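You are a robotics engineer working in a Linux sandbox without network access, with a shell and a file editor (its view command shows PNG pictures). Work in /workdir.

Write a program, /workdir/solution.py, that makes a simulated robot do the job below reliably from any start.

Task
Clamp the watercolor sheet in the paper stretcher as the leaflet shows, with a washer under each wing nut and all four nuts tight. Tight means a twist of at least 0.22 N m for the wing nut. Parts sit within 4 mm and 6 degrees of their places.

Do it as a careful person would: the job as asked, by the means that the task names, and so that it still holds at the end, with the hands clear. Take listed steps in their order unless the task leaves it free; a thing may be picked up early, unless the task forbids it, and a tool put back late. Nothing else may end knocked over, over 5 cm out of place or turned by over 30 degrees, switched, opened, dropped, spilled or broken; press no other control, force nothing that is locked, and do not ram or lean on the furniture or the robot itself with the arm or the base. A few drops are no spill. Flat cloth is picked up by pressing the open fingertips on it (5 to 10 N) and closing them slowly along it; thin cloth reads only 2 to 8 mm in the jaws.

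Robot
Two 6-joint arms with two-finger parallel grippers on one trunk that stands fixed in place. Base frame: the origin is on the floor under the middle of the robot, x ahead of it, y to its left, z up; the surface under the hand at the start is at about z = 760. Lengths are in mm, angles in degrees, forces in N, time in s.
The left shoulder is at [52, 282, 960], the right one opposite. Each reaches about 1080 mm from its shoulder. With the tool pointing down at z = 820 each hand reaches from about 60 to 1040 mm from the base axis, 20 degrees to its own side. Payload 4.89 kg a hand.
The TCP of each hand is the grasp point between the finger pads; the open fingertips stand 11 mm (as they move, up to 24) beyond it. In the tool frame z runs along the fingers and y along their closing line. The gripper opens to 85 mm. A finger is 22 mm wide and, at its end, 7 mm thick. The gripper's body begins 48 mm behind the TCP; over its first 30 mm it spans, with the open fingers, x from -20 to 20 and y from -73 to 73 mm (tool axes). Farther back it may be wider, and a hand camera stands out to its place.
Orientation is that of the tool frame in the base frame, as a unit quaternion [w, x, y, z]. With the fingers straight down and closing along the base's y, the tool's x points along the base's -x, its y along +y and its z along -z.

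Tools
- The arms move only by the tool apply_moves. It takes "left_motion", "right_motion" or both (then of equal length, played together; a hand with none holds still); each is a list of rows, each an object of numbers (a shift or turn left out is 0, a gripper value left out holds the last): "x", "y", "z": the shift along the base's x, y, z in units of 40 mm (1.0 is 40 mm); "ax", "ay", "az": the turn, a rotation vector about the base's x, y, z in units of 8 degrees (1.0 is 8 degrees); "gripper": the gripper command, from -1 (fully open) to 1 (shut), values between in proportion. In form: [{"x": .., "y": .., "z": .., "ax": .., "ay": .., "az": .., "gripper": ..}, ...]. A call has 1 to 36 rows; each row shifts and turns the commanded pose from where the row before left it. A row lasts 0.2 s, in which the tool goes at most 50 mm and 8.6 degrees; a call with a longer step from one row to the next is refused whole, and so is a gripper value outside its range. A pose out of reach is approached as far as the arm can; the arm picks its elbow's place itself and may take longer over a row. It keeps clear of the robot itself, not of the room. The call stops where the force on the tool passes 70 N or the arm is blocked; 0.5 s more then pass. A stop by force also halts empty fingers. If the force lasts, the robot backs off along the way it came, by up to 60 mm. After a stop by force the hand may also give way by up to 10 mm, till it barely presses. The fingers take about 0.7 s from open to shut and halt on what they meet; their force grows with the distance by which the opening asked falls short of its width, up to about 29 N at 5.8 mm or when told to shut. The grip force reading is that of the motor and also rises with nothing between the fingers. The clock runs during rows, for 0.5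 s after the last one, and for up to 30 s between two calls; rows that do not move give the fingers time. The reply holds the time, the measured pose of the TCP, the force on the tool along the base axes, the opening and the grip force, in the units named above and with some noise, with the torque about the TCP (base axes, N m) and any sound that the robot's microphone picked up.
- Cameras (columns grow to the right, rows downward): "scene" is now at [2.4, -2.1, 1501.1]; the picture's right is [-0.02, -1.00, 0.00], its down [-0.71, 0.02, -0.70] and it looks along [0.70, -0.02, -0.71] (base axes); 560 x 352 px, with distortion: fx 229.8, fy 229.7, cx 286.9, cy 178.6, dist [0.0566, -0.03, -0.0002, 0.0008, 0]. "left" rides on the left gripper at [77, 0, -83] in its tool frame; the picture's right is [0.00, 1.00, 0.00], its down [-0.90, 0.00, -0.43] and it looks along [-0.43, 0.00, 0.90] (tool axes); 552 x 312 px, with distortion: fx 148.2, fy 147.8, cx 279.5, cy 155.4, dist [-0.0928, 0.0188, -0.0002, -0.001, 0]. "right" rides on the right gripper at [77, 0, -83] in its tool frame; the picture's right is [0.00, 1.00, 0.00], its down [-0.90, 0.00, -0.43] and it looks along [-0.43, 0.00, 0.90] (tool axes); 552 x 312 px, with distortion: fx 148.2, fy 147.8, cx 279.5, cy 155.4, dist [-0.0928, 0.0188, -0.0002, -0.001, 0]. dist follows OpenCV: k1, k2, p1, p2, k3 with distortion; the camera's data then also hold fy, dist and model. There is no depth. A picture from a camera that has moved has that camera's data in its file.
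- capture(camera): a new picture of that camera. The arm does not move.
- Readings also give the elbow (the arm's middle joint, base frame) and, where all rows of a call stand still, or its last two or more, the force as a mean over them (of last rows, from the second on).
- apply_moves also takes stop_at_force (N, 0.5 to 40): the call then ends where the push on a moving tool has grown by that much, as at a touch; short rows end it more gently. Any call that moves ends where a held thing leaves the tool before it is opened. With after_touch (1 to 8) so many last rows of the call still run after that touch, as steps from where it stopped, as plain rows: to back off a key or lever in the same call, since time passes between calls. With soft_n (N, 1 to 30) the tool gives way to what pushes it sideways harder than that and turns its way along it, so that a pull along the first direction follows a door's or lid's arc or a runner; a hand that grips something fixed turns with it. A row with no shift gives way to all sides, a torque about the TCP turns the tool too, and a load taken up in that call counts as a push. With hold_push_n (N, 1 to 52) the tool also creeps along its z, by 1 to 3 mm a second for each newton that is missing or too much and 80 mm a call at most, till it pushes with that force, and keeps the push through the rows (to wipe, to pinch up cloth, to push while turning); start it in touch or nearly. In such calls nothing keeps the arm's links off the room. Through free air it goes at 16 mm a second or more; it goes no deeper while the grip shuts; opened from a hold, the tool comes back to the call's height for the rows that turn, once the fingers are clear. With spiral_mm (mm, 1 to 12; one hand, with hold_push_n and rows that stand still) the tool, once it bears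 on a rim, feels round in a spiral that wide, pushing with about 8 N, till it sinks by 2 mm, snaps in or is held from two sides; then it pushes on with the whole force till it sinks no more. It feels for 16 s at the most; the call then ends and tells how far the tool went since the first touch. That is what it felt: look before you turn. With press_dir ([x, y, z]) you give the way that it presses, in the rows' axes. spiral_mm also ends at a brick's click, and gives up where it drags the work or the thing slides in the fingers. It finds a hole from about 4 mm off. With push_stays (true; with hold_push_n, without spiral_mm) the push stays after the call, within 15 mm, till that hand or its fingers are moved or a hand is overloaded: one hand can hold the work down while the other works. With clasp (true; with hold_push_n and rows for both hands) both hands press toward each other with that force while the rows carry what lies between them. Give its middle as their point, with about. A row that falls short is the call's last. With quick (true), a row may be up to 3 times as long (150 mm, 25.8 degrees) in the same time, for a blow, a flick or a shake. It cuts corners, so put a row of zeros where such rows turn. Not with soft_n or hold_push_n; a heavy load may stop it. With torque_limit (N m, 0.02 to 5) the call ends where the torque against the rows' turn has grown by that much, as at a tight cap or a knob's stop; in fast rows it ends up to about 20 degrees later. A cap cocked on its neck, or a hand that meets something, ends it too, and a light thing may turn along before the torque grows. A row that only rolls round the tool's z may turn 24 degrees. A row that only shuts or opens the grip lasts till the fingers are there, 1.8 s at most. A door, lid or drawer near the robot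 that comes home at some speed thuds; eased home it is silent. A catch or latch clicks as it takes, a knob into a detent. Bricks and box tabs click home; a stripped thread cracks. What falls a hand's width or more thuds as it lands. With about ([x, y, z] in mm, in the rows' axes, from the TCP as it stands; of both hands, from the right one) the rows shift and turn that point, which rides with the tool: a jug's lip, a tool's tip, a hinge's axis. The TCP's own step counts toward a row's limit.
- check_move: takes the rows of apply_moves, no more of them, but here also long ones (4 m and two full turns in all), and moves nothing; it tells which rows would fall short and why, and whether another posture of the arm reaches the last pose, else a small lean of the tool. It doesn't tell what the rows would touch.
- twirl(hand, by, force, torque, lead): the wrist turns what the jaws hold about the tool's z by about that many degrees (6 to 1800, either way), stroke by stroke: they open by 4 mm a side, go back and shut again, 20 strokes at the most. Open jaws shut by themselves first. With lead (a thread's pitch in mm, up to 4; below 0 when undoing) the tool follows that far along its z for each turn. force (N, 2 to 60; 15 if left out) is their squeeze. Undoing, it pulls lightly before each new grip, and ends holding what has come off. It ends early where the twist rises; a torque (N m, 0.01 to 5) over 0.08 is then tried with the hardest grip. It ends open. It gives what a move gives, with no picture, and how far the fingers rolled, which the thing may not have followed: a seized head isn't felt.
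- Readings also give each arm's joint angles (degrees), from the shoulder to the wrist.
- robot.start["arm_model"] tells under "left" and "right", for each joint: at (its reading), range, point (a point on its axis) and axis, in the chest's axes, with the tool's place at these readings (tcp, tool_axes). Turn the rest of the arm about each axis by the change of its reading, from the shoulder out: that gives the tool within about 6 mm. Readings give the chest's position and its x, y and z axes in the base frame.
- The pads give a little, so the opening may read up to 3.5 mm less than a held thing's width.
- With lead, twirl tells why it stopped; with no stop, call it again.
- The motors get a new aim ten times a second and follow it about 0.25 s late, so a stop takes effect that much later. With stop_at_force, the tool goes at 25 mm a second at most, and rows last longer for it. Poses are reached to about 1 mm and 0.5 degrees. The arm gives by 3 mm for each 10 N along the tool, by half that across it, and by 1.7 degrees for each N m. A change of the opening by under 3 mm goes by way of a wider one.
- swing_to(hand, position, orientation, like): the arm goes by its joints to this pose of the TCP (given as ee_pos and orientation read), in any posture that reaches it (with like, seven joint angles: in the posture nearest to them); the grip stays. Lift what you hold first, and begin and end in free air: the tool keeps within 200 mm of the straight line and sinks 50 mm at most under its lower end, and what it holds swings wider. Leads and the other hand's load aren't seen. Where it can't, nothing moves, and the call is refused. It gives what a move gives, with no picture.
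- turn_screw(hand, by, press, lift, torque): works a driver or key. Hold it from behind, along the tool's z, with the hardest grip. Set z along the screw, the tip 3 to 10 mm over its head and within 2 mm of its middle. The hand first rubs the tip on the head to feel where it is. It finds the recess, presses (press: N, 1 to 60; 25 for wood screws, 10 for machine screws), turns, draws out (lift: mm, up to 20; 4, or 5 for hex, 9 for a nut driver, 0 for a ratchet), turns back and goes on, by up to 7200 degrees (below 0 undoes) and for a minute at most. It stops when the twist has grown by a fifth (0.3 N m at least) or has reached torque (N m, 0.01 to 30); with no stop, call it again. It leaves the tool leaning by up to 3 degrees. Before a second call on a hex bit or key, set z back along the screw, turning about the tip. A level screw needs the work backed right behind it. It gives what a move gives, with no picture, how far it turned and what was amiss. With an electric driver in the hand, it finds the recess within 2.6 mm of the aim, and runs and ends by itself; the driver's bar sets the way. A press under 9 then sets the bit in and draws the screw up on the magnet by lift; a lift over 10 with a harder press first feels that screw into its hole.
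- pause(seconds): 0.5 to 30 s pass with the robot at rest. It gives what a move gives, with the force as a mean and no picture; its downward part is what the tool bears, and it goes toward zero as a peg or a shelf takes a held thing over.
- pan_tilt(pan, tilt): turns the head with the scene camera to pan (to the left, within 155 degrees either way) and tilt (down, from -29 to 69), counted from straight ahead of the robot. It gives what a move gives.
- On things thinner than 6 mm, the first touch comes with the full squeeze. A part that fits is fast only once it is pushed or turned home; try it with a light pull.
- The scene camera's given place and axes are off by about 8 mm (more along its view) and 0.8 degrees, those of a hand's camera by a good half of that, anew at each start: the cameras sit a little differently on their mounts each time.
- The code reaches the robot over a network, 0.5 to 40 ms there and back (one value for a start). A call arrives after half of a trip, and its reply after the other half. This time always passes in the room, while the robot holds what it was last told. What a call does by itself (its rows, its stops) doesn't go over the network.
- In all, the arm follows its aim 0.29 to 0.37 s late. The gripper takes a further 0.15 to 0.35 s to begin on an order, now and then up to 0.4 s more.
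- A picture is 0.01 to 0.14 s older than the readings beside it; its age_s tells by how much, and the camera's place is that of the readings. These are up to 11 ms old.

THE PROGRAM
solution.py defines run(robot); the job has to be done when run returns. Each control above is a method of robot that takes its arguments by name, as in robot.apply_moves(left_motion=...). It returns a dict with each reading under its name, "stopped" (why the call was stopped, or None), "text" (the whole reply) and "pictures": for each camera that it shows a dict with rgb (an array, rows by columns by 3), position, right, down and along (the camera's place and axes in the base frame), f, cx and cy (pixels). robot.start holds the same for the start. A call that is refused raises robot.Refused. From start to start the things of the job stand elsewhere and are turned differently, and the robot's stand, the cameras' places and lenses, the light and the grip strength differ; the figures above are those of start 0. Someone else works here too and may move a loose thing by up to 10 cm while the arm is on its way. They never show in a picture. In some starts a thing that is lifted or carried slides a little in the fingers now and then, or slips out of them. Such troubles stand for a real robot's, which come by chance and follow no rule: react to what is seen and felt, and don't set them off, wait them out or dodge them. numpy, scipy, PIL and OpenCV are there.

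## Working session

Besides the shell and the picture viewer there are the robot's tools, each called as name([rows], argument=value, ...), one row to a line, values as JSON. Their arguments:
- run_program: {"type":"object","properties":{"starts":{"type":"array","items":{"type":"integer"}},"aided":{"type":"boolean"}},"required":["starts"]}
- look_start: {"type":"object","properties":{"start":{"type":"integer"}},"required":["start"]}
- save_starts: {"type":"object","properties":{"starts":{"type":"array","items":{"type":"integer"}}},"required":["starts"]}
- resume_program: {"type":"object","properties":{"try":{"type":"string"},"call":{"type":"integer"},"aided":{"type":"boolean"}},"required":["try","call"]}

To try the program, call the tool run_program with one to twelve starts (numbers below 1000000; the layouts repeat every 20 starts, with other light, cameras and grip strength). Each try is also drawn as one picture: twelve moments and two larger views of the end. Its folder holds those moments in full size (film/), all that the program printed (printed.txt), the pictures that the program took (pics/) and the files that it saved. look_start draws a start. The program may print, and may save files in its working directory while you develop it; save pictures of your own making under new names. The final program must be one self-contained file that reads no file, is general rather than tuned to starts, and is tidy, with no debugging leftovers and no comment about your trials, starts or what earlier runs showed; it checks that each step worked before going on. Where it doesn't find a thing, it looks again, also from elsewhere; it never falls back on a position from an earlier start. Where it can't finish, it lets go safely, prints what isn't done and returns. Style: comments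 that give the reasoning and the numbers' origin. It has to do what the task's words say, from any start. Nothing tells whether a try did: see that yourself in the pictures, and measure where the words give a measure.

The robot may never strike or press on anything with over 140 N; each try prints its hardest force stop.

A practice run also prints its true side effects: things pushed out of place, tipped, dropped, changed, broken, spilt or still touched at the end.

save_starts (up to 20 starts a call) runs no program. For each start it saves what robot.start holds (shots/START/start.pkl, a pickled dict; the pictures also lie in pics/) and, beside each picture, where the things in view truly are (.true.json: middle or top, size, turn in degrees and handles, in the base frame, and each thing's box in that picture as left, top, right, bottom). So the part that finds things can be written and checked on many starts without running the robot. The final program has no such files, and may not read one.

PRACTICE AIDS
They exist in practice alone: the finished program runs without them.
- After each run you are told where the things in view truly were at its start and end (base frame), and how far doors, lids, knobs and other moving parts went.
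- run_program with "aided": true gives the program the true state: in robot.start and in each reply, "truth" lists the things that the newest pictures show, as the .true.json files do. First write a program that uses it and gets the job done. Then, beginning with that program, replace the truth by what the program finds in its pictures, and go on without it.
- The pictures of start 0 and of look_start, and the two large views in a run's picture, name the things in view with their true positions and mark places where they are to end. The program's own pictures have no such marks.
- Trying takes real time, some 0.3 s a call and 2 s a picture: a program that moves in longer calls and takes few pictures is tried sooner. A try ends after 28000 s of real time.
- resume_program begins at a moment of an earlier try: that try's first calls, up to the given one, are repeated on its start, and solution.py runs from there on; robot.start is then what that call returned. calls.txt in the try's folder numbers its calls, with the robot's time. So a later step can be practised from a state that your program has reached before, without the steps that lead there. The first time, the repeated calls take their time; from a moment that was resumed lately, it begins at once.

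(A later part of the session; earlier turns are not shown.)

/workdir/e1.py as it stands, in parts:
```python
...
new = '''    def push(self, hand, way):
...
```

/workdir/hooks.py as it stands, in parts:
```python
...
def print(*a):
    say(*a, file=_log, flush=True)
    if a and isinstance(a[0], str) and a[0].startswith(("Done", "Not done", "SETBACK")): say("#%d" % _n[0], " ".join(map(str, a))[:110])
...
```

```bash
cd /workdir && sed -n 232,284p src/c_finding.py && sed -n 1,38p src/e_place.py && sed -n 140,295p src/e_place.py
```

```text
            return None
    level = fit(shape, rolled(level, rolled_by(pose)), views, (5, 5, 5, 0, 0, 5))
    return level if level.quality > pose.quality - 0.04 else pose


def brass_spots(views, area):
    """Where nuts may be, best first: yellow print is thinner and paler than a nut's hub."""
    return [p for p in patches(views, "brass", area, TABLE_Z + 11, 13.0, 13.0, 16) if p.contrast > 0.2]


def contrast(shape, pose, views):
    """How much more the part's colour shows inside its outline than just outside."""
    values = []
    for view in views:
        inner = view.paint(shape.solids, pose)
        ring = cv2.dilate(inner, np.ones((7, 7), np.uint8)) - inner
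        inner, ring = (inner & view.clear) > 0, (ring & view.clear) > 0
        if inner.any() and ring.any():
            values.append(view.colour(shape.colour)[inner].mean() - view.colour(shape.colour)[ring].mean())
    return float(np.mean(values)) if values else 0.0


def fit_nut(starts, views, count, freedom):
    """Fits the `count` starts that cover most brass.  A nut has so short an outline that its colour counts too."""
    poses = [fit(NUT, start, views, freedom, (4, 3, 3, 2, 2, 1.5))
             for start in sorted(starts, key=lambda p: -contrast(NUT, p, views))[:count]]
    for pose in poses:
        pose.quality = (pose.quality + contrast(NUT, pose, views)) / 2
    return best_of(poses, -1.0)


def find_nut(views, near):
    """The full pose of the nut nearest to a point, whether it stands, is tipped onto a wing or lies."""
    area, peaks = around(near, 25.0), []
    hole, nearness = cv2.getStructuringElement(cv2.MORPH_ELLIPSE, (7, 7)), 1 - np.hypot(*np.mgrid[-25:25, -25:25]) / 150
    for z in TABLE_Z + np.arange(6.0, 60.0, 3.0):      # the views that see it agree only at its true height
        likes, seen = np.swapaxes([evidence([v], "brass", area, z, 1.0) for v in views], 0, 1)
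        likes = np.array([cv2.morphologyEx(like, cv2.MORPH_CLOSE, hole) for like in likes])      # fills glints too
        like = cv2.GaussianBlur((likes + 1 - seen).min(0) * (seen.sum(0) > 1.5), (0, 0), 4.0)[:50, :50] * nearness
        r, c = np.unravel_index(like.argmax(), like.shape)
        peaks.append((like[r, c], vec(area[0] + r, area[2] + c, z)))
    strength, middle = max(peaks, key=lambda peak: peak[0])
    if strength < 0.3:
        return None
    standing = [flat(middle, yaw) * Pose(-UP * 7) for yaw in range(0, 180, 12)]
    tipped = [flat(middle, yaw) * Pose(R=turn((0, 48, 0))) * Pose(-UP * 7) for yaw in range(0, 360, 20)]
    lying = [flat(middle, yaw) * Pose(R=turn((90, 0, 0))) * flat(-UP * 7, roll)
             for yaw in range(0, 360, 20) for roll in (-16, 16)]
    freedom, kinds = (10, 10, 10, 20, 20, 20), ((standing, 3), (tipped, 2), (lying, 4))
    pose = best_of([fit_nut(starts, views, count, freedom) for starts, count in kinds], -1.0)
    # The outline has near fits a little apart, so the best one is tried again from turned starts.
    turned = [pose * Pose(UP * 7, turn(spin)) * Pose(-UP * 7) for spin in np.r_[np.eye(3), -np.eye(3)] * 18]
    return best_of([pose, fit_nut(turned, views, 4, freedom)], 0.4)


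# ------------------------------------------------------------------------------------------
# The workplace: what is where
# ------------------------------------------------------------------------------------------
# Places count from the middle of the sheet's board, which the program finds first.
# The survey's camera places, yaws and tilts differ widely because the cameras are calibrated on them.
SURVEY = {"left": [((-70, 40, 240), 0, 0), ((-20, 30, 200), 80, 15), ((-20, 190, 200), -80, 0),
                   ((-90, 110, 150), 0, -25), ((-40, 0, 210), 0, 10)],
          "right": [((-70, -480, 250), 0, 10), ((-70, -740, 250), 0, 10), ((-30, -790, 210), 80, 15),
                    ((-30, -660, 210), -80, 0), ((-100, -760, 150), 0, -25)]}
CLOTH_YS = {"left": (-220, 330), "right": (-950, -390)}        # the part of the table that these show
LEAFLET_X = 185.0                   # it stands behind the stretcher
SIDE_WALL_Y = -1000.0               # the room's wall at the table's right end, less the forearm's radius and 30 mm
WATCH_YS = (-380, -170, 60)         # along the washers' way, from their board to the far end of the stretcher
SEARCH_YS = {"left": (-100, 120), "right": (-320, -540, -760)}  # each view takes in 280 mm to either side


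class Workplace:
    """Knows the table, the stretcher and the loose parts, and looks again when they are not where they were."""

    def __init__(self, robot):
        self.rig = Rig(robot)
        self.left, self.right = self.rig.left, self.rig.right
        self.origin = self.base = None
        self.measured_by = None         # the hand whose camera has seen the stretcher since it was last touched
        self.fitted = []                # (shape, pose in the stretcher's frame)
        self.fallen = {}
        self.watched = []               # pictures of the washers' way from before each one was taken
        self.tried = []                 # where the fingers have gone for the present washer, or in vain for a nut
        self.doubted = vec()            # where a part seemed to be gone at the last look before the grip
        self.seen = {shape: [] for shape in (SHEET, SHORT_BAR, LONG_BAR, WASHER, NUT)}

    def first_views(self):
        yield from (View(self.rig.robot.start["pictures"][name]) for name in ("scene", "left"))
        for y, tilt in ((350, 0), (500, -10), (150, -10)):
            yield self.left.look_from(vec(520, y, 1120), 0, tilt)

    def know_base(self, hand):
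        if self.measured_by is not hand:
            self.see_base(hand)

    def is_fitted(self, shape, pose):
        """A nut on any stud may be fast there, so it never counts as loose."""
        if shape is NUT:
            return any(apart(self.base((*stud, 0)), pose.p) < 6 for stud in STUDS)
        return any(s is shape and apart(where.p, pose.p) < 10 for s, where in self.cover(self.base))

    def spot(self, shape, view):
        """Rough poses of the parts of one kind in a view, with how likely each is to be a loose one."""
        y = view.camera.p[1] - self.origin[1]
        area = self.strip(y - 280, y + 280)
        if shape is SHEET:
            found = [(p.quality, p) for p in [find_sheet([view], area, TABLE_Z + REST_HEIGHT)] if p is not None]
        elif shape is NUT:
            found = [(p.contrast, p) for p in brass_spots([view], area)]
        elif shape is WASHER:
            found = [(p.quality, p) for p in find_washers([view], area, LEVELS)]
        else:       # a true bar's outline scores about 1.7; one that lies oddly may show by its colour alone
            found = [(score / 1.7, p) for score, kind, p in find_bars([view], area) if kind is shape]
            found += [(p.contrast, p) for p in bar_spots(shape, [view], area)]
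        fitted = np.zeros(view.rgb.shape[:2], np.uint8)
        for other, where in self.cover(self.base)[1:]:          # all but the sheet
            fitted |= view.paint(other.solids, where, 4)
        shares = [sample(fitted, view.project(p(shape.spine))[None]).mean() for _, p in found]
        return [(score * (1 - 0.7 * share), p) for (score, p), share in zip(found, shares)]

    def watch(self):
        """Pictures of the washers' way.  They are taken from the same places each time, so shadows stay alike."""
        hand = self.use(self.left)
        return [hand.look_from(self.origin + (-50, y, 240), 0, 10, FULL_OPENING) for y in WATCH_YS]

    def note_washers(self, attempt):
        """Finds those on their pegs, and keeps the pictures for finding the next one again if it falls."""
        views = self.watch()
        pegged = find_washers(views[-1:], self.strip(-200, 200), [TABLE_Z + PEG_HEIGHT])
        self.seen[WASHER], self.tried = pegged[:len(STUDS) - len(self.watched)], []
        self.watched.append(views)

    def tries_at(self, place):
        return sum(apart(place, earlier) < 12 for earlier in self.tried)

    def strays(self, before, count):
        """A fallen washer is hard to tell from the white cloth or paper, but it changes the picture.

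        So does an emptied peg, hence places count half for each time that the fingers have been there.
        """
        area = self.origin[[0, 0, 1, 1]] + (-150, 140, WATCH_YS[0] - 140, WATCH_YS[-1] + 200)
        spots = [p for p in changes(before, self.watch(), area, count + 4) if not self.is_fitted(WASHER, p)]
        print("  changes", [(p.p.round(), round(p.contrast, 3), self.tries_at(p.p)) for p in spots[:7]])  #D
        return sorted(spots, key=lambda p: -p.contrast / 2 ** self.tries_at(p.p))[:count]

    def expect(self, shape, pose, dropped=False):
        """Notes where to look first for a part.  One that fell may have bounced, so it is looked for from above."""
        if dropped:
            self.fallen[shape] = vec(*pose.p[:2], TABLE_Z)
        else:
            self.seen[shape].insert(0, pose)

    def guesses(self, shape):
        """Where a loose part may be: where one fell or was seen, then what new pictures of the table show."""
        place = self.fallen.pop(shape, None)
        if shape is WASHER:
            yield from self.strays(self.watched[-1], 4) if self.tried else ()
        elif place is not None:
            view = self.hand_for(place).look_from(place + (-40, 0, 240), 0, 0, FULL_OPENING)
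            found = [(score - apart(p.p, place) / 400, p) for score, p in self.spot(shape, view)]
            yield from self.likeliest(shape, found, 2)
        while self.seen[shape]:
            yield self.seen[shape].pop(0)
        if shape is WASHER:
            yield from self.strays(self.watched[0], 10)
        hands = (self.left, self.right) if shape in (SHEET, WASHER) else (self.right, self.left)
        for x, yaw, opening in ((-50, 0, FULL_OPENING), (-10, 70, 20)):
            for hand in hands:
                self.use(hand)
                found = []
                for y in SEARCH_YS[hand.name]:
                    view = hand.look_from(self.origin + (x, y - yaw * hand.side, 240), yaw * hand.side, 10, opening)
                    found += self.spot(shape, view)
                yield from self.likeliest(shape, found, 4)

    def likeliest(self, shape, found, count):
        poses = distinct(p for _, p in sorted(found, key=lambda f: -f[0]) if not self.is_fitted(shape, p))
        return sorted(poses[:count], key=lambda p: self.tries_at(p.p))

    def locate(self, shape, target=None):
        """The hand to use and the exact pose of a loose part, from close pictures by that hand."""
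        inspect = {SHEET: self.inspect_sheet, WASHER: self.inspect_washer, NUT: self.inspect_nut}
        for guess in self.guesses(shape):
            hand = self.use(self.left) if shape is SHEET else self.hand_for(guess.p, target)
            try:
                pose = inspect.get(shape, self.inspect_bar)(hand, shape, guess)
            except Setback:
                continue
            print("locate", shape.name, guess.p, "->", pose and (pose.p, round(pose.yaw, 1), round(lean(pose.R[:, 2]), 1)))  #D
            # The leaflet shows all the parts too, and no hand could grip one that close to it.
            if pose is not None and pose.p[0] < hand.wall - 30 and not self.is_fitted(shape, pose):
                self.expect(shape, pose)        # till it is in the hand
                return hand, pose
        raise Unfinished(f"no loose {shape.name} was found")

    def confirm(self, hand, shape, pose):
        """A last look at whether a part is still there.  Where it is found at the same place again, that look errs."""
        again = fit(shape, pose, [hand.look()], (3, 3, 1, 0, 0, 3), (4, 2, 1.5))
        print("take", shape.name, again.p - pose.p, round(again.quality, 2))  #D
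        if (again.quality < 0.25 or apart(again.p, pose.p) > 3) and apart(pose.p, self.doubted) > 3:
            self.doubted = pose.p
            raise Setback(f"the {shape.name} has been moved")

    def inspect_sheet(self, hand, shape, guess):
        views = [hand.look_from(guess.p + (-40, y, 200), 0, 10, FULL_OPENING) for y in (-40, 90)]
        return find_sheet(views, around(guess.p, 260), guess.p[2])

    def inspect_bar(self, hand, shape, guess):
        """Looks across it, which shows the way that its laps face, and then twice along it."""
        start = facing(flat(guess.p, guess.yaw), 0)
        aside = start.R[:, 1] * (-1 if start.R[:, 1] @ start.p > 0 else 1)     # toward the robot, off the walls
        views = [hand.look_from(start(UP * 140) + 110 * aside, heading(-aside), -15, 40),
                 hand.look_from(start((-55, 0, 140)) + 120 * aside, start.yaw),
                 hand.look_from(start((-55, 0, 170)), start.yaw)]
        return measure_bar(shape, start, views)

    def inspect_washer(self, hand, shape, guess):
        """On its peg it stands out from the grey board.  Elsewhere it takes more views, and more than a last look."""
        def views_from(*offsets):
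            return [hand.look_from(guess.p + (x, y, 150), 0, 0, 32) for x, y in offsets]

        views = views_from((-20, -60), (-20, 0))
        pegged = min((p for p in find_washers(views, around(guess.p, 50), LEVELS)
                      if abs(p.p[2] - TABLE_Z - PEG_HEIGHT) < 1 and not self.tries_at(p.p)),
                     key=lambda p: apart(p.p, guess.p), default=None)
        if pegged is not None and apart(pegged.p, guess.p) < 16:
            return pegged
        stray = find_stray_washer(views + views_from((-110, 0), (-20, 90)), guess.p)
        if stray is None or self.tries_at(stray.p) > 2:
            return pegged
        self.doubted = stray.p
        return stray

    def nut_views(self, hand, place):
        return [hand.look_from(place + (-20, y, 150), 0, 0, 20) for y in (-90, 90, 0)]

    def inspect_nut(self, hand, shape, guess):
        views = self.nut_views(hand, guess.p)
        pose = find_nut(views, guess.p)
        print("  nut", pose and (pose.p, round(pose.quality, 2), lean(pose.R[:, 2])))  #D
        if pose is None:
            return None
        # A free fit's lean is unsure by 10 degrees, so the nut stands unless that fits clearly worse.
        level = min(LEVELS, key=lambda z: abs(z - pose.p[2]))
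        start = flat((*pose.p[:2], level if abs(level - pose.p[2]) < 4.5 else pose.p[2]), pose.yaw)
        upright = fit_nut([start], views, 1, (3, 3, 0, 0, 0, 5))
        return upright if upright.quality > pose.quality - 0.08 else pose
```

View /workdir/runs/031_start315/film.png

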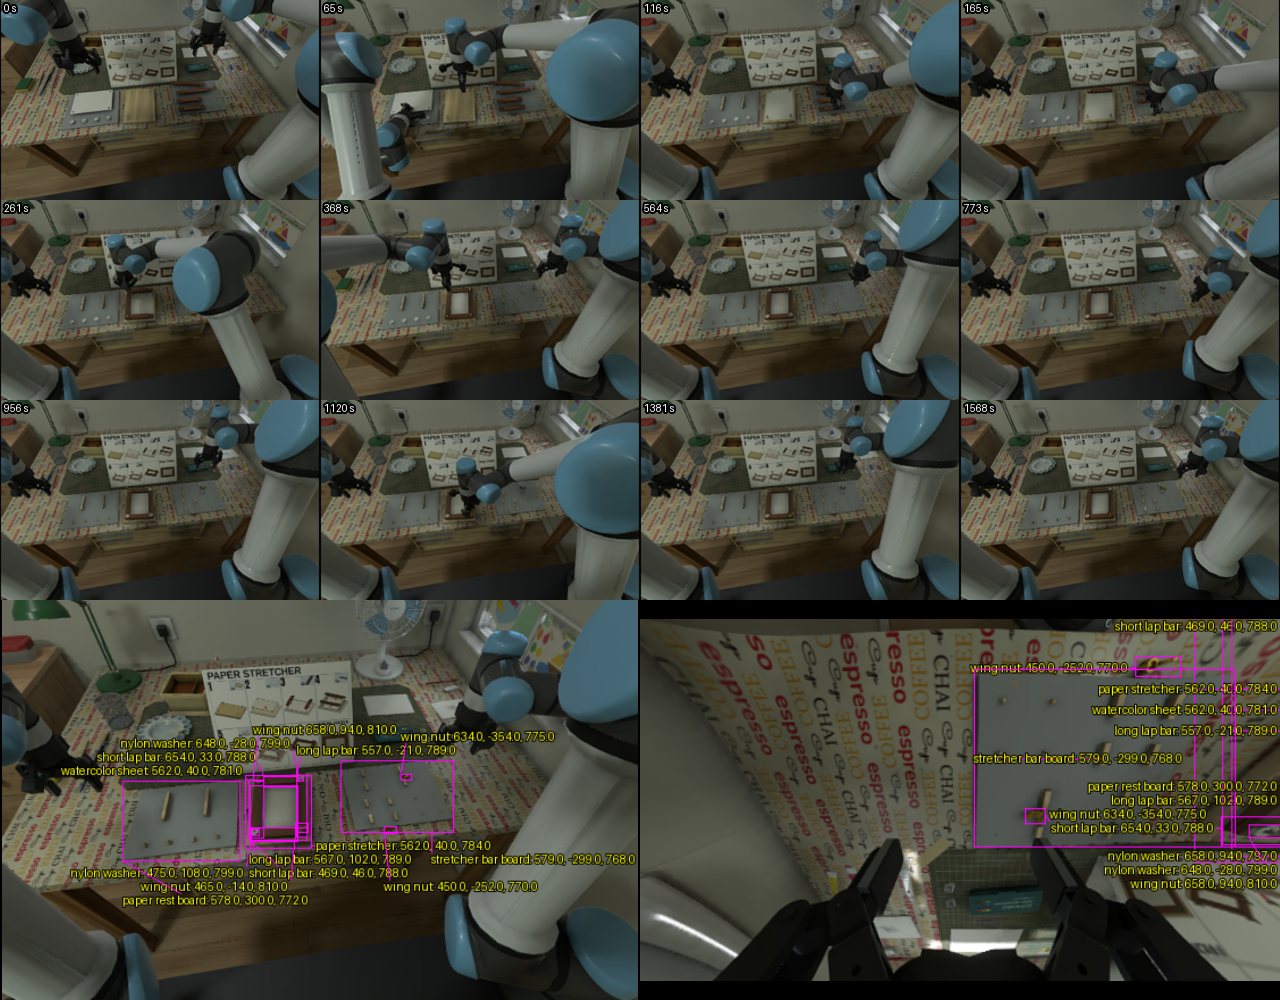

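```bash
cd /workdir && python3 -c "
from PIL import Image
im=Image.open('runs/031_start315/film.png'); print(im.size)
a=im.crop((970,740,1130,870)).resize((800,650),Image.BICUBIC)
b=im.crop((335,745,465,845)).resize((845,650),Image.BICUBIC)
c=Image.new('RGB',(1645,650)); c.paste(a,(0,0)); c.paste(b,(800,0)); c.save('v/a.png')"
sed -n 274,392p src/f_job.py; sed -n 1,222p src/d_motion.py
```

```text
(1280, 1000)
            load.held = now

    def to_stud(self, hand, seat, depth):
        """Carries the load over its stud or studs and lowers it till it touches; short of `depth`, it feels round.

        `seat` is its place in the stretcher's frame.  Returns the tool's height with the load on the studs' tips.
        """
        load = hand.load

        def goal(height):
            rise = STUD_TOP - load.shape.mouth - seat.p[2] + height
            return (self.base * seat).moved(UP * rise) * load.held.inverse()

        for _ in range(2):
            self.know_base(hand)
            self.measured_by = None
            hand.travel(goal(30))
            view = hand.look()
            self.in_hand(hand, view)
            base = self.refit_base(self.base, view, (3, 3, 0, 0, 0, 1), (4, 2, 1.5))
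            print("  hover base", round(base.quality, 2), (base.p - self.base.p)[:2], round(base.yaw - self.base.yaw, 2))  #D
            if base.quality > 0.3 and apart(base.p, self.base.p) < 2.5:     # nobody has moved it
                self.base = flat((base.p + self.base.p) / 2, self.base.yaw)
                break
        hand.go(goal(8), stop_at_force=6)
        hand.settle(goal(3), load.held.p)
        off = hand.pose(load.held.p) - goal(3)(load.held.p)  #D
        load.on_stud, tips = True, goal(0).p[2]
        hand.shift(UP * (tips - 6 - hand.pose.p[2]), step=1.2, stop_at_force=4)
        print("DEPTH", load.shape.name, round(tips - hand.pose.p[2], 2), "off", off[:2])  #D
        if tips - hand.pose.p[2] < depth:
            hand.play([row()] * 3, hold_push_n=5, spiral_mm=4, press_dir=[0, 0, -1])
            print("SPIRAL", round(tips - hand.pose.p[2], 2), (hand.pose(load.held.p) - goal(3)(load.held.p))[:2])  #D
        return tips

    def slide_on(self, hand, seat, nudges):
        """Puts a bar or a washer over its studs, and lets go only once it is well down them.

        Before each push downward it is eased up and moved by the next of `nudges` (stretcher's axes).
        """
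        # A washer may drop the last bit, and a long bar may ride 7 mm high on the short ones for now.
        slack = {SHORT_BAR: 2.5, WASHER: 4.5, LONG_BAR: 9.0}[hand.load.shape]
        for _ in range(3):
            tips = self.to_stud(hand, seat, 3.0)
            seated = tips - (STUD_TOP - hand.load.shape.mouth - seat.p[2])
            for nudge in nudges if tips - hand.pose.p[2] > 3 else ():
                hand.shift(self.base.R @ nudge + UP * min(1.5, tips - 3.5 - hand.pose.p[2]), step=1.2)
                hand.shift(UP * (seated - 1 - hand.pose.p[2]), step=3, stop_at_force=10)
                print("SEATED", round(hand.pose.p[2] - seated, 2), hand.reading("force"))  #D
                if hand.pose.p[2] < seated + slack:
                    return self.release(hand)
            if not self.draw_off(hand):
                return self.release(hand)
        raise Setback(f"the {hand.load.shape.name} does not go down its stud")

    def push(self, hand, way):
        """Pushes the bar that the fingers meet on this way (stretcher's axes) against its studs, and comes back."""
        here, self.measured_by = hand.pose, None
        hand.shift(self.base.R @ way, step=1.2, stop_at_force=3)
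        print("  push", (hand.pose.p - here.p) @ self.base.R, hand.reading("force"))  #D
        hand.move(here)

    def touch(self, hand, spot, yaw=0.0):
        """Lowers the shut fingertips to a spot in the stretcher's frame.  Returns how far short of it they stop."""
        goal = flat(self.base(spot), yaw) * from_above(vec(), 0)
        hand.travel(goal.moved(UP * 35), 0)
        hand.settle(goal.moved(UP * 28))
        hand.move(goal.moved(-UP * 2), step=2, stop_at_force=3)
        return hand.pose.p[2] - goal.p[2]

    def close_lap(self, corner):
        """Feels whether a long bar is down at a corner (signs of x and y).  Returns how much too high it stays.

        One that rides on the short bar drops once both are pushed outward, and a little away from the corner.
        """
        top = corner * vec(STUD_X - 32, STUD_Y, FRAME_TOP)      # the fingers clear the stud and the other bar
        inside = corner * vec(STUD_X - 34, STUD_Y - 34, SHEET_TOP + 6)
        hand = self.hand_at(self.base(top))
        for pushes in range(4):
            if pushes:
                self.touch(hand, inside)
                self.push(hand, corner * (21, -7, 0))
                self.push(hand, corner * (-7, 21, 0))
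            height = self.touch(hand, top)
            print("LAP", corner, round(height, 2))  #D
            if height < RIDING:
                return 0.0
        return height

    def pose_on(self, hand, shape, seat):
        """The pose of the part on this seat, or None.  Its outline shows, and its colour over what lay there."""
        view = self.see_base(hand)
        pose = fit(shape, self.base * seat, [view], (2, 2, 0, 0, 0, 1), (3, 2, 1.5))
        if shape is WASHER:
            covers = sample(view.colour("mahogany"), view.project(pose(disc(7.5, WASHER_HEIGHT)))[None]).mean() < 0.15
        else:
            covers = contrast(shape, pose, [view]) > 0.2
        print("CHECK", shape.name, round(pose.quality, 2), (self.base * seat).inverse()(pose.p), covers)  #D
        # The camera looks aslant at a long bar, so one that rides high seems to lie farther off.
        if not covers or pose.quality < 0.35 or apart(pose.p, self.base(seat.p)) > (6 if shape is LONG_BAR else 3):
            return None
        heights = [self.close_lap(vec(end, np.sign(seat.p[1]), 1)) for end in (1, -1)] if shape is LONG_BAR else [0.0]
        return (self.base * seat).moved(UP * np.mean(heights))

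    def turn_over(self, hand, shape, pose):
        """Passes a bar that has rolled over to the other hand, which takes it by its upper face.

        The hands grip it 55 mm apart and each makes half of the turn.
        """
        other, pose = self.other(hand), facing(pose, 0)
        if rolled_by(pose) == -90 * hand.side:      # its upper face has to look toward the other hand
            pose = pose * flat((0, 0, 0), 180)
        roll = abs(rolled_by(pose)) * hand.side
        width = BAR_HEIGHT if roll % 180 else BAR_WIDTH
        self.take(hand, shape, pose, rolled(pose, -roll) * from_above(vec(35, 0, -3), width), width, width + 13, 6.5)
        giving = rolled(MEETING, roll / 2) * hand.load.held.inverse()
        hand.travel(Pose(giving.p, downward(MEETING.yaw)))
        hand.go(giving)
        grasp, clear = from_above(vec(-20, 0, -3), BAR_WIDTH), Pose(-UP * 150)


# ------------------------------------------------------------------------------------------
# Moving
# ------------------------------------------------------------------------------------------
STEP, SPIN = 45.0, 8.0          # per row, a little under the robot's 50 mm and 8.6 degrees
TRAVEL_Z = TABLE_Z + 108.0      # TCP height at which the tips and a held part clear a fitted nut
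MAX_ROWS = 36
MARGIN = 15.0                   # so much of the arm's stretch is kept in reserve


class Unfinished(Exception):
    """A step cannot be done."""


class Setback(Exception):
    """A try at a step has failed; it has to begin again with a new look."""


class Blocked(Setback):
    """Something is in the way of the empty hand."""


def row(shift=(0, 0, 0), spin=(0, 0, 0)):
    """One row of apply_moves, whose units are 40 mm and 8 degrees."""
    values = np.r_[np.divide(shift, 40.0), np.divide(spin, 8.0)]
    return dict(zip(("x", "y", "z", "ax", "ay", "az"), map(float, values)))


def grip_row(opening):
    return {"gripper": float(1 - 2 * np.clip(opening / FULL_OPENING, 0, 1))}


def roll_rows(angle, step=22.5):
    """Rows that turn an upright tool about the vertical; such rows may be 24 degrees long."""
    count = max(1, int(np.ceil(abs(angle) / step)))
    return [row(spin=UP * angle / count) for _ in range(count)]


def tool_yaw(pose):
    """The heading from the hand's camera to its fingers."""
    return heading(-pose.R[:, 0])


def rows_between(start, goal, step=STEP, count=1):
    shift, spin = goal.p - start.p, rotvec(goal.R @ start.R.T)
    count = max(count, int(np.ceil(max(np.linalg.norm(shift) / step, np.linalg.norm(spin) / SPIN))))
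    return [row(shift / count, spin / count) for _ in range(count)]


def eye(place, yaw=0.0, tilt=0.0):
    """The tool pose that puts the hand's camera at a place; at tilt 25 it looks straight down."""
    R = downward(yaw, tilt)
    return Pose(place - R @ CAMERA_IN_TOOL, R)


class Rig:
    """The robot and its latest readings."""

    def __init__(self, robot):
        self.robot, self.state = robot, robot.start
        self.left, self.right = Hand(self, "left", 1), Hand(self, "right", -1)

    def call(self, control, **arguments):
        """Returns why the call was stopped, or None."""
        try:
            self.state = getattr(self.robot, control)(**arguments)
        except self.robot.Refused as refusal:
            raise Setback(f"{control} was refused: {refusal}")
        return self.state["stopped"]

    def move_both(self, left, right):
        """Both hands go straight to their goals through free air."""
        count = max(len(rows_between(self.left.pose, left)), len(rows_between(self.right.pose, right)))
        self.call("apply_moves", left_motion=rows_between(self.left.pose, left, count=count),
                  right_motion=rows_between(self.right.pose, right, count=count))


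class Hand:
    """One arm.  Every move starts from the measured pose, so errors do not add up."""

    def __init__(self, rig, name, side):
        self.rig, self.name, self.side = rig, name, side
        self.shoulder = vec(60, 420 * side, 960)        # where the arm's first two axes cross
        self.mount, self.cast = np.zeros(6), None
        self.load = None
        self.wall = np.inf                              # the x that the hand has to stay short of
        self.side_wall = -np.inf                        # the y that the forearm has to stay left of

    def reading(self, what):
        return np.array(self.rig.state[f"{self.name}_{what}"], float)

    @property
    def pose(self):
        return Pose(self.reading("ee_pos"), Rotation.from_quat(np.roll(self.reading("orientation"), -1)).as_matrix())

    @property
    def opening(self):
        return float(self.reading("grip_width"))

    def bearing(self, place):
        """The heading of the arm's plane, which passes 134 mm beside the wrist.

        With the fingers down it is also the tool's yaw in the middle of the wrist's 350 degrees.
        """
        out = place - self.shoulder
        return heading(out) + self.side * np.degrees(np.arcsin(134 / max(np.hypot(*out[:2]), 134)))

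    def span(self, pose):
        """From the shoulder to the forearm's end with the tool at this pose; the lengths are the arm_model's."""
        wrist = pose(-242 * UP)
        across = toward(self.bearing(wrist) + 90)
        span = wrist + 100 * unit(np.cross(across, pose.R[:, 2])) - self.shoulder
        return span - across * (span @ across)

    def spare(self, pose):
        """How much farther the arm could stretch."""
        return 817 - np.linalg.norm(self.span(pose))

    def reaches(self, place):
        return self.spare(Pose((*place[:2], TRAVEL_Z), downward())) >= MARGIN

    def within_reach(self, pose):
        """The pose, drawn back from the walls and toward the shoulder as far as is needed."""
        pose = pose.moved(vec(min(0.0, self.wall - 40 - pose.p[0])))
        while self.shoulder[1] + self.span(pose)[1] < self.side_wall:
            pose = pose.moved(vec(0, 5))
        while self.spare(pose) < MARGIN:
            pose = pose.moved(5 * unit(self.shoulder - pose.p))
        return pose

    def clears_wall(self, pose):
        """Whether the gripper's body and its camera do."""
        return pose(np.r_[box((-20, 20), (-73, 73), (-48,)), [CAMERA_IN_TOOL]])[:, 0].max() < self.wall

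    def wound(self, pose):
        """The tool's yaw, counted so that it does not jump within the wrist's range."""
        return self.bearing(pose.p) + wrap(tool_yaw(pose) - self.bearing(pose.p))

    @property
    def roll_left(self):
        """How far the upright tool may still turn clockwise, with 25 degrees to spare."""
        return self.wound(self.pose) - self.bearing(self.pose.p) + 150

    def look(self):
        picture = self.rig.robot.capture(camera=self.name)["pictures"][self.name]
        return View(picture, self.mount, self.cast, self.pose, self.opening)

    def play(self, rows, **options):
        for first in range(0, len(rows), MAX_ROWS):
            motion = {f"{self.name}_motion": rows[first:first + MAX_ROWS]}
            stopped = self.rig.call("apply_moves", **motion, **options)
            if stopped:
                return stopped
        return None

    def move(self, *goals, step=STEP, opening=None, **options):
        poses = [self.pose, *goals]
        rows = [r for a, b in zip(poses, poses[1:]) for r in rows_between(a, b, step)]
        if opening is not None:
            rows[0].update(grip_row(opening))
        return self.play(rows, **options)

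    def shift(self, by, **options):
        return self.move(self.pose.moved(by), **options)

    def grip(self, opening):
        self.play([grip_row(opening)])

    def lift(self):
        """The upward force on the tool as a mean over a second, which leaves 0.3 N of noise."""
        self.play([row()] * 6)
        return self.reading("force")[2]

    def unhindered(self, stopped):
        if stopped:
            raise (Setback if self.load else Blocked)(f"the {self.name} hand was stopped: {stopped}")

    def go(self, *goals, **options):
        """A move through free air, which has to arrive with whatever is held."""
        self.unhindered(self.move(*goals, **options))
        if np.linalg.norm(self.pose.p - goals[-1].p) > 25:
            raise Setback(f"the {self.name} hand cannot reach {goals[-1].p.round()}")
        if self.load and not self.holding:
            raise Setback(f"the {self.load.shape.name} has slipped out of the fingers")

    @property
    def holding(self):
        return self.load is not None and self.opening > 0.6 * self.load.width

    def travel(self, goal, opening=None):
        """Up, across and down, so that nothing on the table is in the way."""
        if self.pose.p[2] < TRAVEL_Z - 3:
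            self.go(self.pose.moved(UP * (TRAVEL_Z - self.pose.p[2])))
        here, over = self.pose, goal.moved(UP * max(0.0, TRAVEL_Z - goal.p[2]))
        first, last = self.wound(here), self.wound(goal)
        parts = int(abs(last - first) // 140) + 1       # the short way round might pass the wrist's stop
        way = [Pose(here.p + (over.p - here.p) * k / parts, downward(first + (last - first) * k / parts))
               for k in range(1, parts)]
        self.go(*way, over, *[goal] * int(goal.p[2] < TRAVEL_Z), opening=opening)

    def settle(self, goal, point=(0, 0, 0)):
        """Corrects the few millimetres by which a long move ends off, for a point that rides with the tool.

        The arm reaches poses in steps of about 1 mm and 0.6 degrees; less than half a step is left alone.
        """
        for _ in range(5):
            here = self.pose
            spin = rotvec(goal.R @ here.R.T)
            spin *= np.abs(spin) > 0.35
            shift = goal(point) - here.moved(0, spin)(point)
            shift *= np.abs(shift) > (0.6, 0.6, 1.0)
            if not (spin.any() or shift.any()):
                return
            count = max(3, len(rows_between(here, here.moved(shift, spin), 10)))
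            self.unhindered(self.play([row(shift / count, spin / count) for _ in range(count)], stop_at_force=6))
        if np.linalg.norm(shift) > 3 or np.linalg.norm(spin) > 4:
            raise Setback(f"the {self.name} hand cannot reach {goal.p.round()}")

    def look_from(self, place, yaw=0.0, tilt=0.0, opening=None):
        self.travel(self.within_reach(eye(place, yaw, tilt)), opening)
        return self.look()
```

View /workdir/v/a.png

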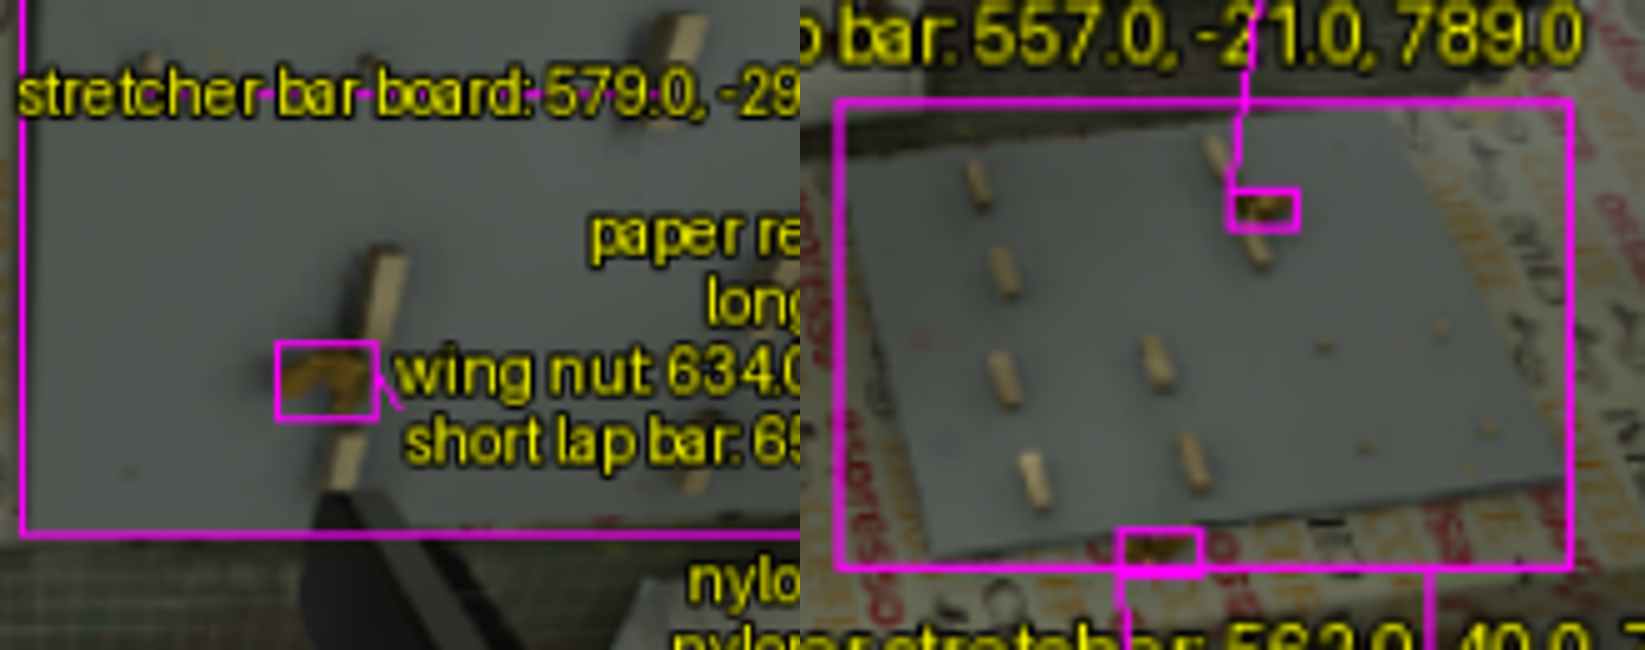

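```bash
cd /workdir && cat hooks.py drop.py; cat sm.sh lg.sh; cat ed.py; ls shots | head -50; cat shots/15/pics/*scene*.true.json 2>/dev/null | head -60
```

```text
# ---- development hooks
import pickle, time, traceback, builtins
np.set_printoptions(precision=2, suppress=True, linewidth=200)
_call, _look, _run = Rig.call, Hand.look, run
_n = [0]; _log = open("log.txt", "w"); say = builtins.print
def print(*a):
    say(*a, file=_log, flush=True)
    if a and isinstance(a[0], str) and a[0].startswith(("Done", "Not done", "SETBACK")): say("#%d" % _n[0], " ".join(map(str, a))[:110])
def _logcall(self, control, **a):
    r = _call(self, control, **a); _n[0] += 1
    for h in (self.left, self.right):
        if h.name + "_motion" in a or a.get("hand") == h.name or control == "pause":
            o = {k: v for k, v in a.items() if "motion" not in k}
            print("#%d t%.0f %s n%d" % (_n[0], self.state["time_s"], h.name[0], len(a.get(h.name + "_motion", []))), h.pose.p, "yaw %.1f lean %.1f" % (tool_yaw(h.pose), lean(-h.pose.R[:, 2])), "F", h.reading("force"), "T", h.reading("ft_torque"), "w", h.opening, o or "", (r or "")[:100], self.state.get("sound") or "")
    return r
def _loglook(self):
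    v = _look(self); _n[0] += 1
    print("#%d look %s" % (_n[0], self.name))
    pickle.dump(dict(rgb=v.rgb.astype("u1"), given=(v.given.p, v.given.R), focal=v.focal, middle=v.middle, dist=v.dist, tool=(v.tool.p, v.tool.R), opening=v.opening, mount=self.mount, cast=self.cast, hand=self.name), open("v%04d.pkl" % _n[0], "wb"))
    return v
Rig.call, Hand.look = _logcall, _loglook
def run(robot):
    try: _run(robot)
    except Exception: print(traceback.format_exc()); say(traceback.format_exc()[-300:])


# ---- development only: forced drops
_rng, _plan, _count = [None], {}, {}
def _setup(robot):
    _rng[0] = np.random.default_rng(int(abs(robot.start["left_ee_pos"][0] * 1000 + robot.start["right_ee_pos"][1] * 77 + robot.start["pictures"]["scene"]["f"] * 999)))
    r = _rng[0]
    _plan.update({"washer": {int(r.integers(0, 2)), int(r.integers(3, 5))}, "wing nut": {int(r.integers(0, 4))}, ("short bar", "long bar")[int(r.integers(0, 2))]: {int(r.integers(0, 2))}})
_travel = Hand.travel
def _droptravel(self, goal, opening=None):
    if self.load and not hasattr(self.load, "counted"):
        self.load.counted = True
        name = self.load.shape.name; n = _count.get(name, 0); _count[name] = n + 1
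        if n in _plan.get(name, ()):
            f = float(np.clip(_rng[0].uniform(-0.1, 1.0), 0, 1)); here = self.pose
            p = here.p + (goal.p - here.p) * f
            if f > 0: _travel(self, Pose((p[0], p[1], TRAVEL_Z), downward(tool_yaw(here))))
            print("SETBACK forced drop of", name, "at", round(f, 2), self.pose.p)
            self.play([grip_row(self.load.opening)]); self.play([row(UP * 40)]); self.grip(0)
            raise Setback("slipped")
    return _travel(self, goal, opening)
Hand.travel = _droptravel
_run2 = run
def run(robot):
    _setup(robot); _run2(robot)
#!/bin/bash
# summary of a run: sm.sh 016_start60 [from] [to]
awk -v a=${2:-0} -v b=${3:-99999} '/^#[0-9]/{n=substr($1,2)+0; next} n>=a&&n<=b{print "#" n, $0}' runs/$1*/log.txt | grep -vE "base fits|hover base|^#[0-9]+ (left|right|base) |  bar |  washer " | sed -E 's/np.float64//g; s/array//g; s/([0-9]\.[0-9]{2})[0-9]+/\1/g; s/ +/ /g; s/\[ /[/g; s/ \]/]/g' | cut -c1-${4:-130}
#!/bin/bash
# lg.sh run from to [width]
awk -v a=$2 -v b=$3 '/^#[0-9]/{n=substr($1,2)+0} n>=a&&n<=b' runs/$1*/log.txt | sed -E 's/np.float64//g; s/array//g; s/([0-9]\.[0-9]{2})[0-9]+/\1/g; s/ +/ /g; s/\[ /[/g; s/ \]/]/g; s/stopped in row ([0-9]+) \([a-z]+ hand\): the/STOP\1/; s/force on the tool changed by as much as was asked.*/touch/; s/.stop_at_force.: /saf/' | cut -c1-${4:-170}
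def sub(f,a,b):
    s=open(f).read(); assert s.count(a)==1,(f,a,s.count(a)); open(f,'w').write(s.replace(a,b))
A,B,C,D,P,J=['/workdir/src/'+n for n in ('a_geometry.py','b_vision.py','c_finding.py','d_motion.py','e_place.py','f_job.py')]
0
1
10
11
12
13
14
15
16
17
18
19
2
3
4
5
6
7
8
9
{"time_s": 0.0, "things": [{"name": "paper stretcher", "centre": [560.0, 41.0, 784.0], "size": [236.0, 170.0, 47.0], "yaw": 176.0, "tilt": 0, "foot_top_z": [760.0, 807.0], "box": [241, 151, 291, 205]}, {"name": "watercolor sheet", "centre": [614.0, 300.0, 785.0], "size": [210.0, 148.0, 1.0], "yaw": -90.0, "tilt": 0, "foot_top_z": [784.0, 785.0], "box": [166, 150, 229, 181]}, {"name": "short lap bar", "centre": [488.0, -245.0, 783.0], "size": [148.0, 26.0, 14.0], "yaw": -90.0, "tilt": 0, "foot_top_z": [776.0, 790.0], "box": [326, 184, 370, 193]}, {"name": "long lap bar", "centre": [608.0, -285.0, 783.0], "size": [210.0, 26.0, 14.0], "yaw": -90.0, "tilt": 0, "foot_top_z": [776.0, 790.0], "box": [325, 158, 380, 167]}, {"name": "short lap bar", "centre": [545.0, -245.0, 783.0], "size": [148.0, 26.0, 14.0], "yaw": -90.0, "tilt": 0, "foot_top_z": [776.0, 790.0], "box": [325, 171, 365, 180]}, {"name": "long lap bar", "centre": [676.0, -267.0, 783.0], "size": [210.0, 26.0, 14.0], "yaw": 79.0, "tilt": 0, "foot_top_z": [776.0, 790.0], "box": [318, 144, 372, 156]}, {"name": "nylon washer", "centre": [493.0, 390.0, 777.0], "size": [20.0, 20.0, 5.0], "yaw": -90.0, "tilt": 0, "foot_top_z": [775.0, 780.0], "box": [163, 191, 170, 196]}, {"name": "nylon washer", "centre": [493.0, 330.0, 777.0], "size": [20.0, 20.0, 5.0], "yaw": -90.0, "tilt": 0, "foot_top_z": [775.0, 780.0], "box": [182, 190, 188, 195]}, {"name": "nylon washer", "centre": [493.0, 270.0, 777.0], "size": [20.0, 20.0, 5.0], "yaw": -90.0, "tilt":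 0, "foot_top_z": [775.0, 780.0], "box": [199, 189, 205, 195]}, {"name": "nylon washer", "centre": [493.0, 210.0, 777.0], "size": [20.0, 20.0, 5.0], "yaw": -90.0, "tilt": 0, "foot_top_z": [775.0, 780.0], "box": [217, 189, 223, 194]}, {"name": "wing nut", "centre": [623.0, -422.0, 778.0], "size": [34.0, 14.0, 20.0], "yaw": 162.0, "tilt": 0, "foot_top_z": [768.0, 788.0]}, {"name": "wing nut", "centre": [450.0, -252.0, 770.0], "size": [34.0, 14.0, 20.0], "yaw": 101.0, "tilt": 0, "foot_top_z": [760.0, 780.0], "box": [347, 197, 356, 202]}, {"name": "wing nut", "centre": [483.0, -484.0, 770.0], "size": [34.0, 14.0, 20.0], "yaw": 15.0, "tilt": 0, "foot_top_z": [760.0, 780.0], "box": [411, 184, 419, 194]}, {"name": "wing nut", "centre": [475.0, -531.0, 770.0], "size": [34.0, 14.0, 20.0], "yaw": 3.0, "tilt": 0, "foot_top_z": [760.0, 780.0], "box": [425, 186, 432, 194]}, {"name": "stretcher bar board", "centre": [578.0, -300.0, 768.0], "size": [280.0, 235.0, 16.0], "yaw": -90.0, "tilt": 0, "foot_top_z": [760.0, 776.0], "box": [316, 148, 403, 199]}, {"name": "watercolour set lid", "centre": [834.0, -375.0, 779.0], "handles": [[799.0, -378.0, 777.0]], "moves": "turns", "axis": [-0.07, 1.0, 0.0], "pivot": [869.0, -373.0, 774.0], "now": -0.0, "shut_open": [0.0, 184.0], "box": [345, 118, 380, 131]}]}
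```

```bash
cd /workdir && ls runs/030_start281 | head -5; grep -l "do not get down beside the wing nut" runs/*/log.txt | head -20; for f in $(grep -l "do not get down beside the wing nut" runs/0[23]*/log.txt | head -4); do echo $f; grep -B5 -m2 "SETBACK the fingers do not get down beside the wing nut" $f | sed -E 's/ +/ /g; s/stopped in row.*/STOP/' | cut -c1-150; done; sed -n 39,140p src/e_place.py; nproc
```

```text
calls.txt
film.png
log.txt
printed.txt
solution.py
runs/020_start139/log.txt
runs/029_start267/log.txt
runs/020_start139/log.txt
#587 t892 r n3 [661.1 13.5 830. ] yaw -8.7 lean 0.1 F [-0.1 0.3 0.4] T [0.01 0.01 0.02] w 18.1 {'stop_at_force': 6} 
#588 t893 r n3 [662.3 15.5 830.8] yaw -8.7 lean 0.1 F [ 0.8 0.4 -0.2] T [-0.01 -0.02 0.01] w 18.1 {'stop_at_force': 6} 
#589 t894 r n3 [662.2 14.3 830.6] yaw -8.7 lean 0.1 F [-0.2 -0.5 -0.4] T [-0.02 0.01 0.01] w 18.1 {'stop_at_force': 6} 
#590 t896 r n4 [662.9 14.5 819.3] yaw -8.7 lean 0.1 F [-0.3 -0.8 0.2] T [-0.03 0.01 -0.02] w 18.1 {'stop_at_force': 5} STOP
#591 t897 r n1 [662. 14.9 820.4] yaw -8.7 lean 0.1 F [0.1 0.3 0.5] T [ 0. -0.03 0. ] w 18.1 
SETBACK the fingers do not get down beside the wing nut
--
#614 t920 r n3 [662.8 15.1 830.1] yaw -8.4 lean 0.3 F [-0.5 -0.5 -0.8] T [ 0. -0.03 0.02] w 18.3 {'stop_at_force': 6} 
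#615 t922 r n3 [662.5 12.9 830.2] yaw -8.4 lean 0.3 F [-0.1 0.2 0. ] T [ 0.03 -0.03 -0.01] w 18.3 {'stop_at_force': 6} 
#616 t923 r n3 [662.7 14. 830.2] yaw -8.4 lean 0.3 F [-0.2 -0.2 0.5] T [ 0. -0.01 0. ] w 18.3 {'stop_at_force': 6} 
#617 t924 r n4 [661.9 15.6 819.4] yaw -8.9 lean 0.4 F [-0.4 0.3 0.4] T [ 0.01 0.02 -0.02] w 18.3 {'stop_at_force': 5} STOP
#618 t925 r n1 [662. 15.5 821. ] yaw -8.9 lean 0.4 F [0.3 0.1 0.6] T [0.01 0.03 0.01] w 18.3 
SETBACK the fingers do not get down beside the wing nut
runs/029_start267/log.txt
#633 look right
take wing nut [ 0.19 -0.06 -0.19] 0.73
#634 t1032 r n3 [ 533.3 -583.4 810.4] yaw -26.9 lean 0.3 F [0. 0.1 0.7] T [-0.02 0.02 0.01] w 18.1 {'stop_at_force': 6} 
#635 t1033 r n4 [ 533.7 -583.4 803.1] yaw -26.8 lean 0.3 F [ 0.5 -0.1 0.8] T [-0.02 0.02 -0.02] w 18.1 {'stop_at_force': 5} STOP
#636 t1034 r n1 [ 532.8 -583.6 803.2] yaw -26.8 lean 0.3 F [ 0.1 0. -0.6] T [ 0. 0.01 -0.04] w 18.1 
SETBACK the fingers do not get down beside the wing nut
--
#660 t1065 r n3 [ 533.9 -582.5 809.7] yaw -27.5 lean 0.3 F [ 0. 0.4 -0.4] T [0.03 0.02 0. ] w 18.3 {'stop_at_force': 6} 
#661 t1066 r n3 [ 532.9 -582.1 809.9] yaw -27.5 lean 0.3 F [0.4 1.2 0.6] T [ 0. -0.01 0.01] w 18.3 {'stop_at_force': 6} 
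#662 t1068 r n3 [ 532.7 -583.1 809.7] yaw -27.5 lean 0.3 F [0. 0. 0.8] T [0.01 0.01 0. ] w 18.3 {'stop_at_force': 6} 
#663 t1069 r n4 [ 533. -583.2 803. ] yaw -27.7 lean 0.3 F [1.7 0.4 1.6] T [0. 0.04 0.01] w 18.3 {'stop_at_force': 5} STOP
#664 t1070 r n1 [ 533.2 -583.1 804. ] yaw -27.7 lean 0.3 F [ 0.3 -0.1 -0.5] T [-0.01 -0.04 -0.02] w 18.3 
SETBACK the fingers do not get down beside the wing nut
    def survey(self):
        """Finds the sheet, which tells how the table is laid out, then calibrates and looks around."""
        sheets = (find_sheet([view], (400, 1050, -100, 750), TABLE_Z + REST_HEIGHT) for view in self.first_views())
        sheet = next((s for s in sheets if s is not None), None)
        if sheet is None:
            raise Unfinished("the sheet was not found")
        self.origin = origin = vec(sheet.p[0] - 36, sheet.p[1], TABLE_Z)        # the washers take the board's near side
        self.left.wall = self.right.wall = origin[0] + LEAFLET_X
        self.right.side_wall = origin[1] + SIDE_WALL_Y
        views = {self.left: [], self.right: []}
        for stations in zip(SURVEY["left"], SURVEY["right"]):
            self.rig.move_both(*(eye(origin + place, yaw, tilt) for place, yaw, tilt in stations))
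            for hand in views:
                views[hand].append(hand.look())
        for hand in views:
            area = (origin[0] - 170, origin[0] + 130, *(origin[1] + CLOTH_YS[hand.name]))
            hand.mount = calibrate(views[hand], area)
            print(hand.name, hand.mount)  #D
            hand.cast = np.median([v.cast for v in views[hand]], 0)
            for view in views[hand]:
                view.cast = hand.cast
                view.set_mount(hand.mount)
        self.base = flat(origin - (0, 300, 0), 90)      # only where to look: between the two boards
        self.base = self.find_base(views[self.right][0]) or self.base
        self.seen[SHEET] = [sheet]
        bars = find_bars(views[self.right], self.strip(-1020, -150))
        for shape in BARS:
            self.seen[shape] = [p for _, s, p in bars if s is shape and not rolled_by(p)][:2]
        self.seen[NUT] = distinct(brass_spots(views[self.right], self.strip(-1020, -150)))[:5]
        print("base", self.base.p, self.base.yaw, {s.name: [p.p.round() for p in v] for s, v in self.seen.items()})  #D

    def strip(self, y_from, y_to):
        """The table from its front edge to the leaflet."""
        return self.origin[0] - 220, self.origin[0] + 180, self.origin[1] + y_from, self.origin[1] + y_to

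    def park(self, hand):
        rest = eye(self.origin + (-70, 200 if hand is self.left else -760, 230))
        if np.linalg.norm(hand.pose.p - rest.p) > 20:
            hand.travel(rest, FULL_OPENING)

    def other(self, hand):
        return self.left if hand is self.right else self.right

    def use(self, hand):
        """Gets the other hand out of this one's way."""
        self.park(self.other(hand))
        return hand

    def hand_for(self, place, target=None):
        """The hand on a part's side; on the stretcher, the other if only that can take it to its target."""
        y = place[1] - self.origin[1]
        hand = self.left if y > -160 else self.right
        if -480 < y < -120 and target is not None:
            hand = max(hand, self.other(hand), key=lambda h: h.reaches(place) and h.reaches(target))
        return self.use(hand)

    def cover(self, base):
        return [(shape, base * seat) for shape, seat in self.fitted]

    def refit_base(self, start, view, freedom, reaches):
        """The stretcher by its rim, or by the frame once the four bars hide most of that."""
        framed = sum(shape in BARS for shape, _ in self.fitted) == 4
        hidden = [] if framed else self.cover(start)
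        hidden += [(hand.load.shape, hand.pose * hand.load.held) for hand in (self.left, self.right) if hand.load]
        return fit(FRAME if framed else BASE, start, [view], freedom, reaches, hidden=hidden)

    def find_base(self, view):
        """Where it was, or else wherever wood shows: all over it, beside the sheet, or with the bars."""
        def refined(start, far=True):
            start = self.refit_base(start, view, ON_LEVEL, (8, 6, 4)) if far else start
            pose = self.refit_base(start, view, ON_LEVEL, (4, 2, 1.5))
            rim = view.project(outline(BASE, pose, view)[0])
            pose.quality *= ramp(sample(view.clear, rim[None]).mean(), 0.3, 0.7)     # one edge alone proves nothing
            return pose

        poses = [refined(self.base, far=False), refined(self.base)]
        if best_of(poses, 0.6) is None:
            for border in (np.inf, 12, 38):
                starts = patches([view], "wood", self.strip(-620, 20), TABLE_Z + SHEET_TOP, *BASE_SIZE[:2], 2, border)
                poses += [refined(facing(p.moved(-UP * SHEET_TOP), self.base.yaw)) for p in starts]
        print("  base fits", [(p.p[:2], round(p.yaw, 2), round(p.quality, 2)) for p in sorted(poses, key=lambda p: -p.quality)[:2]])  #D
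        # Something that has fallen onto it may hide half of its rim; that will do where it has not moved.
        return best_of([p for p in poses if p.quality > 0.45 or apart(p.p, self.base.p) < 3], 0.3)

    def see_base(self, hand):
        """Measures the stretcher from above, its length across the picture.  Returns the view.

        The camera stands 40 mm short of the middle, so that the fingers hide none of the studs.
        """
        for short, height in ((40, 260), (40, 260), (70, 340), (20, 220)):
            yaw = facing(self.base * flat((0, 0, 0), 90), 45 * hand.side).yaw
            view = hand.look_from(self.base(UP * height) - short * toward(yaw), yaw)
            base = self.find_base(view)
            if base is not None:
                stayed = apart(base.p, self.base.p) < 35 and abs(wrap(base.yaw - self.base.yaw)) < 25
                self.base = base
                if stayed:
                    self.measured_by = hand
                    return view
        raise Setback("the stretcher was not found")

    def know_base(self, hand):
2
```

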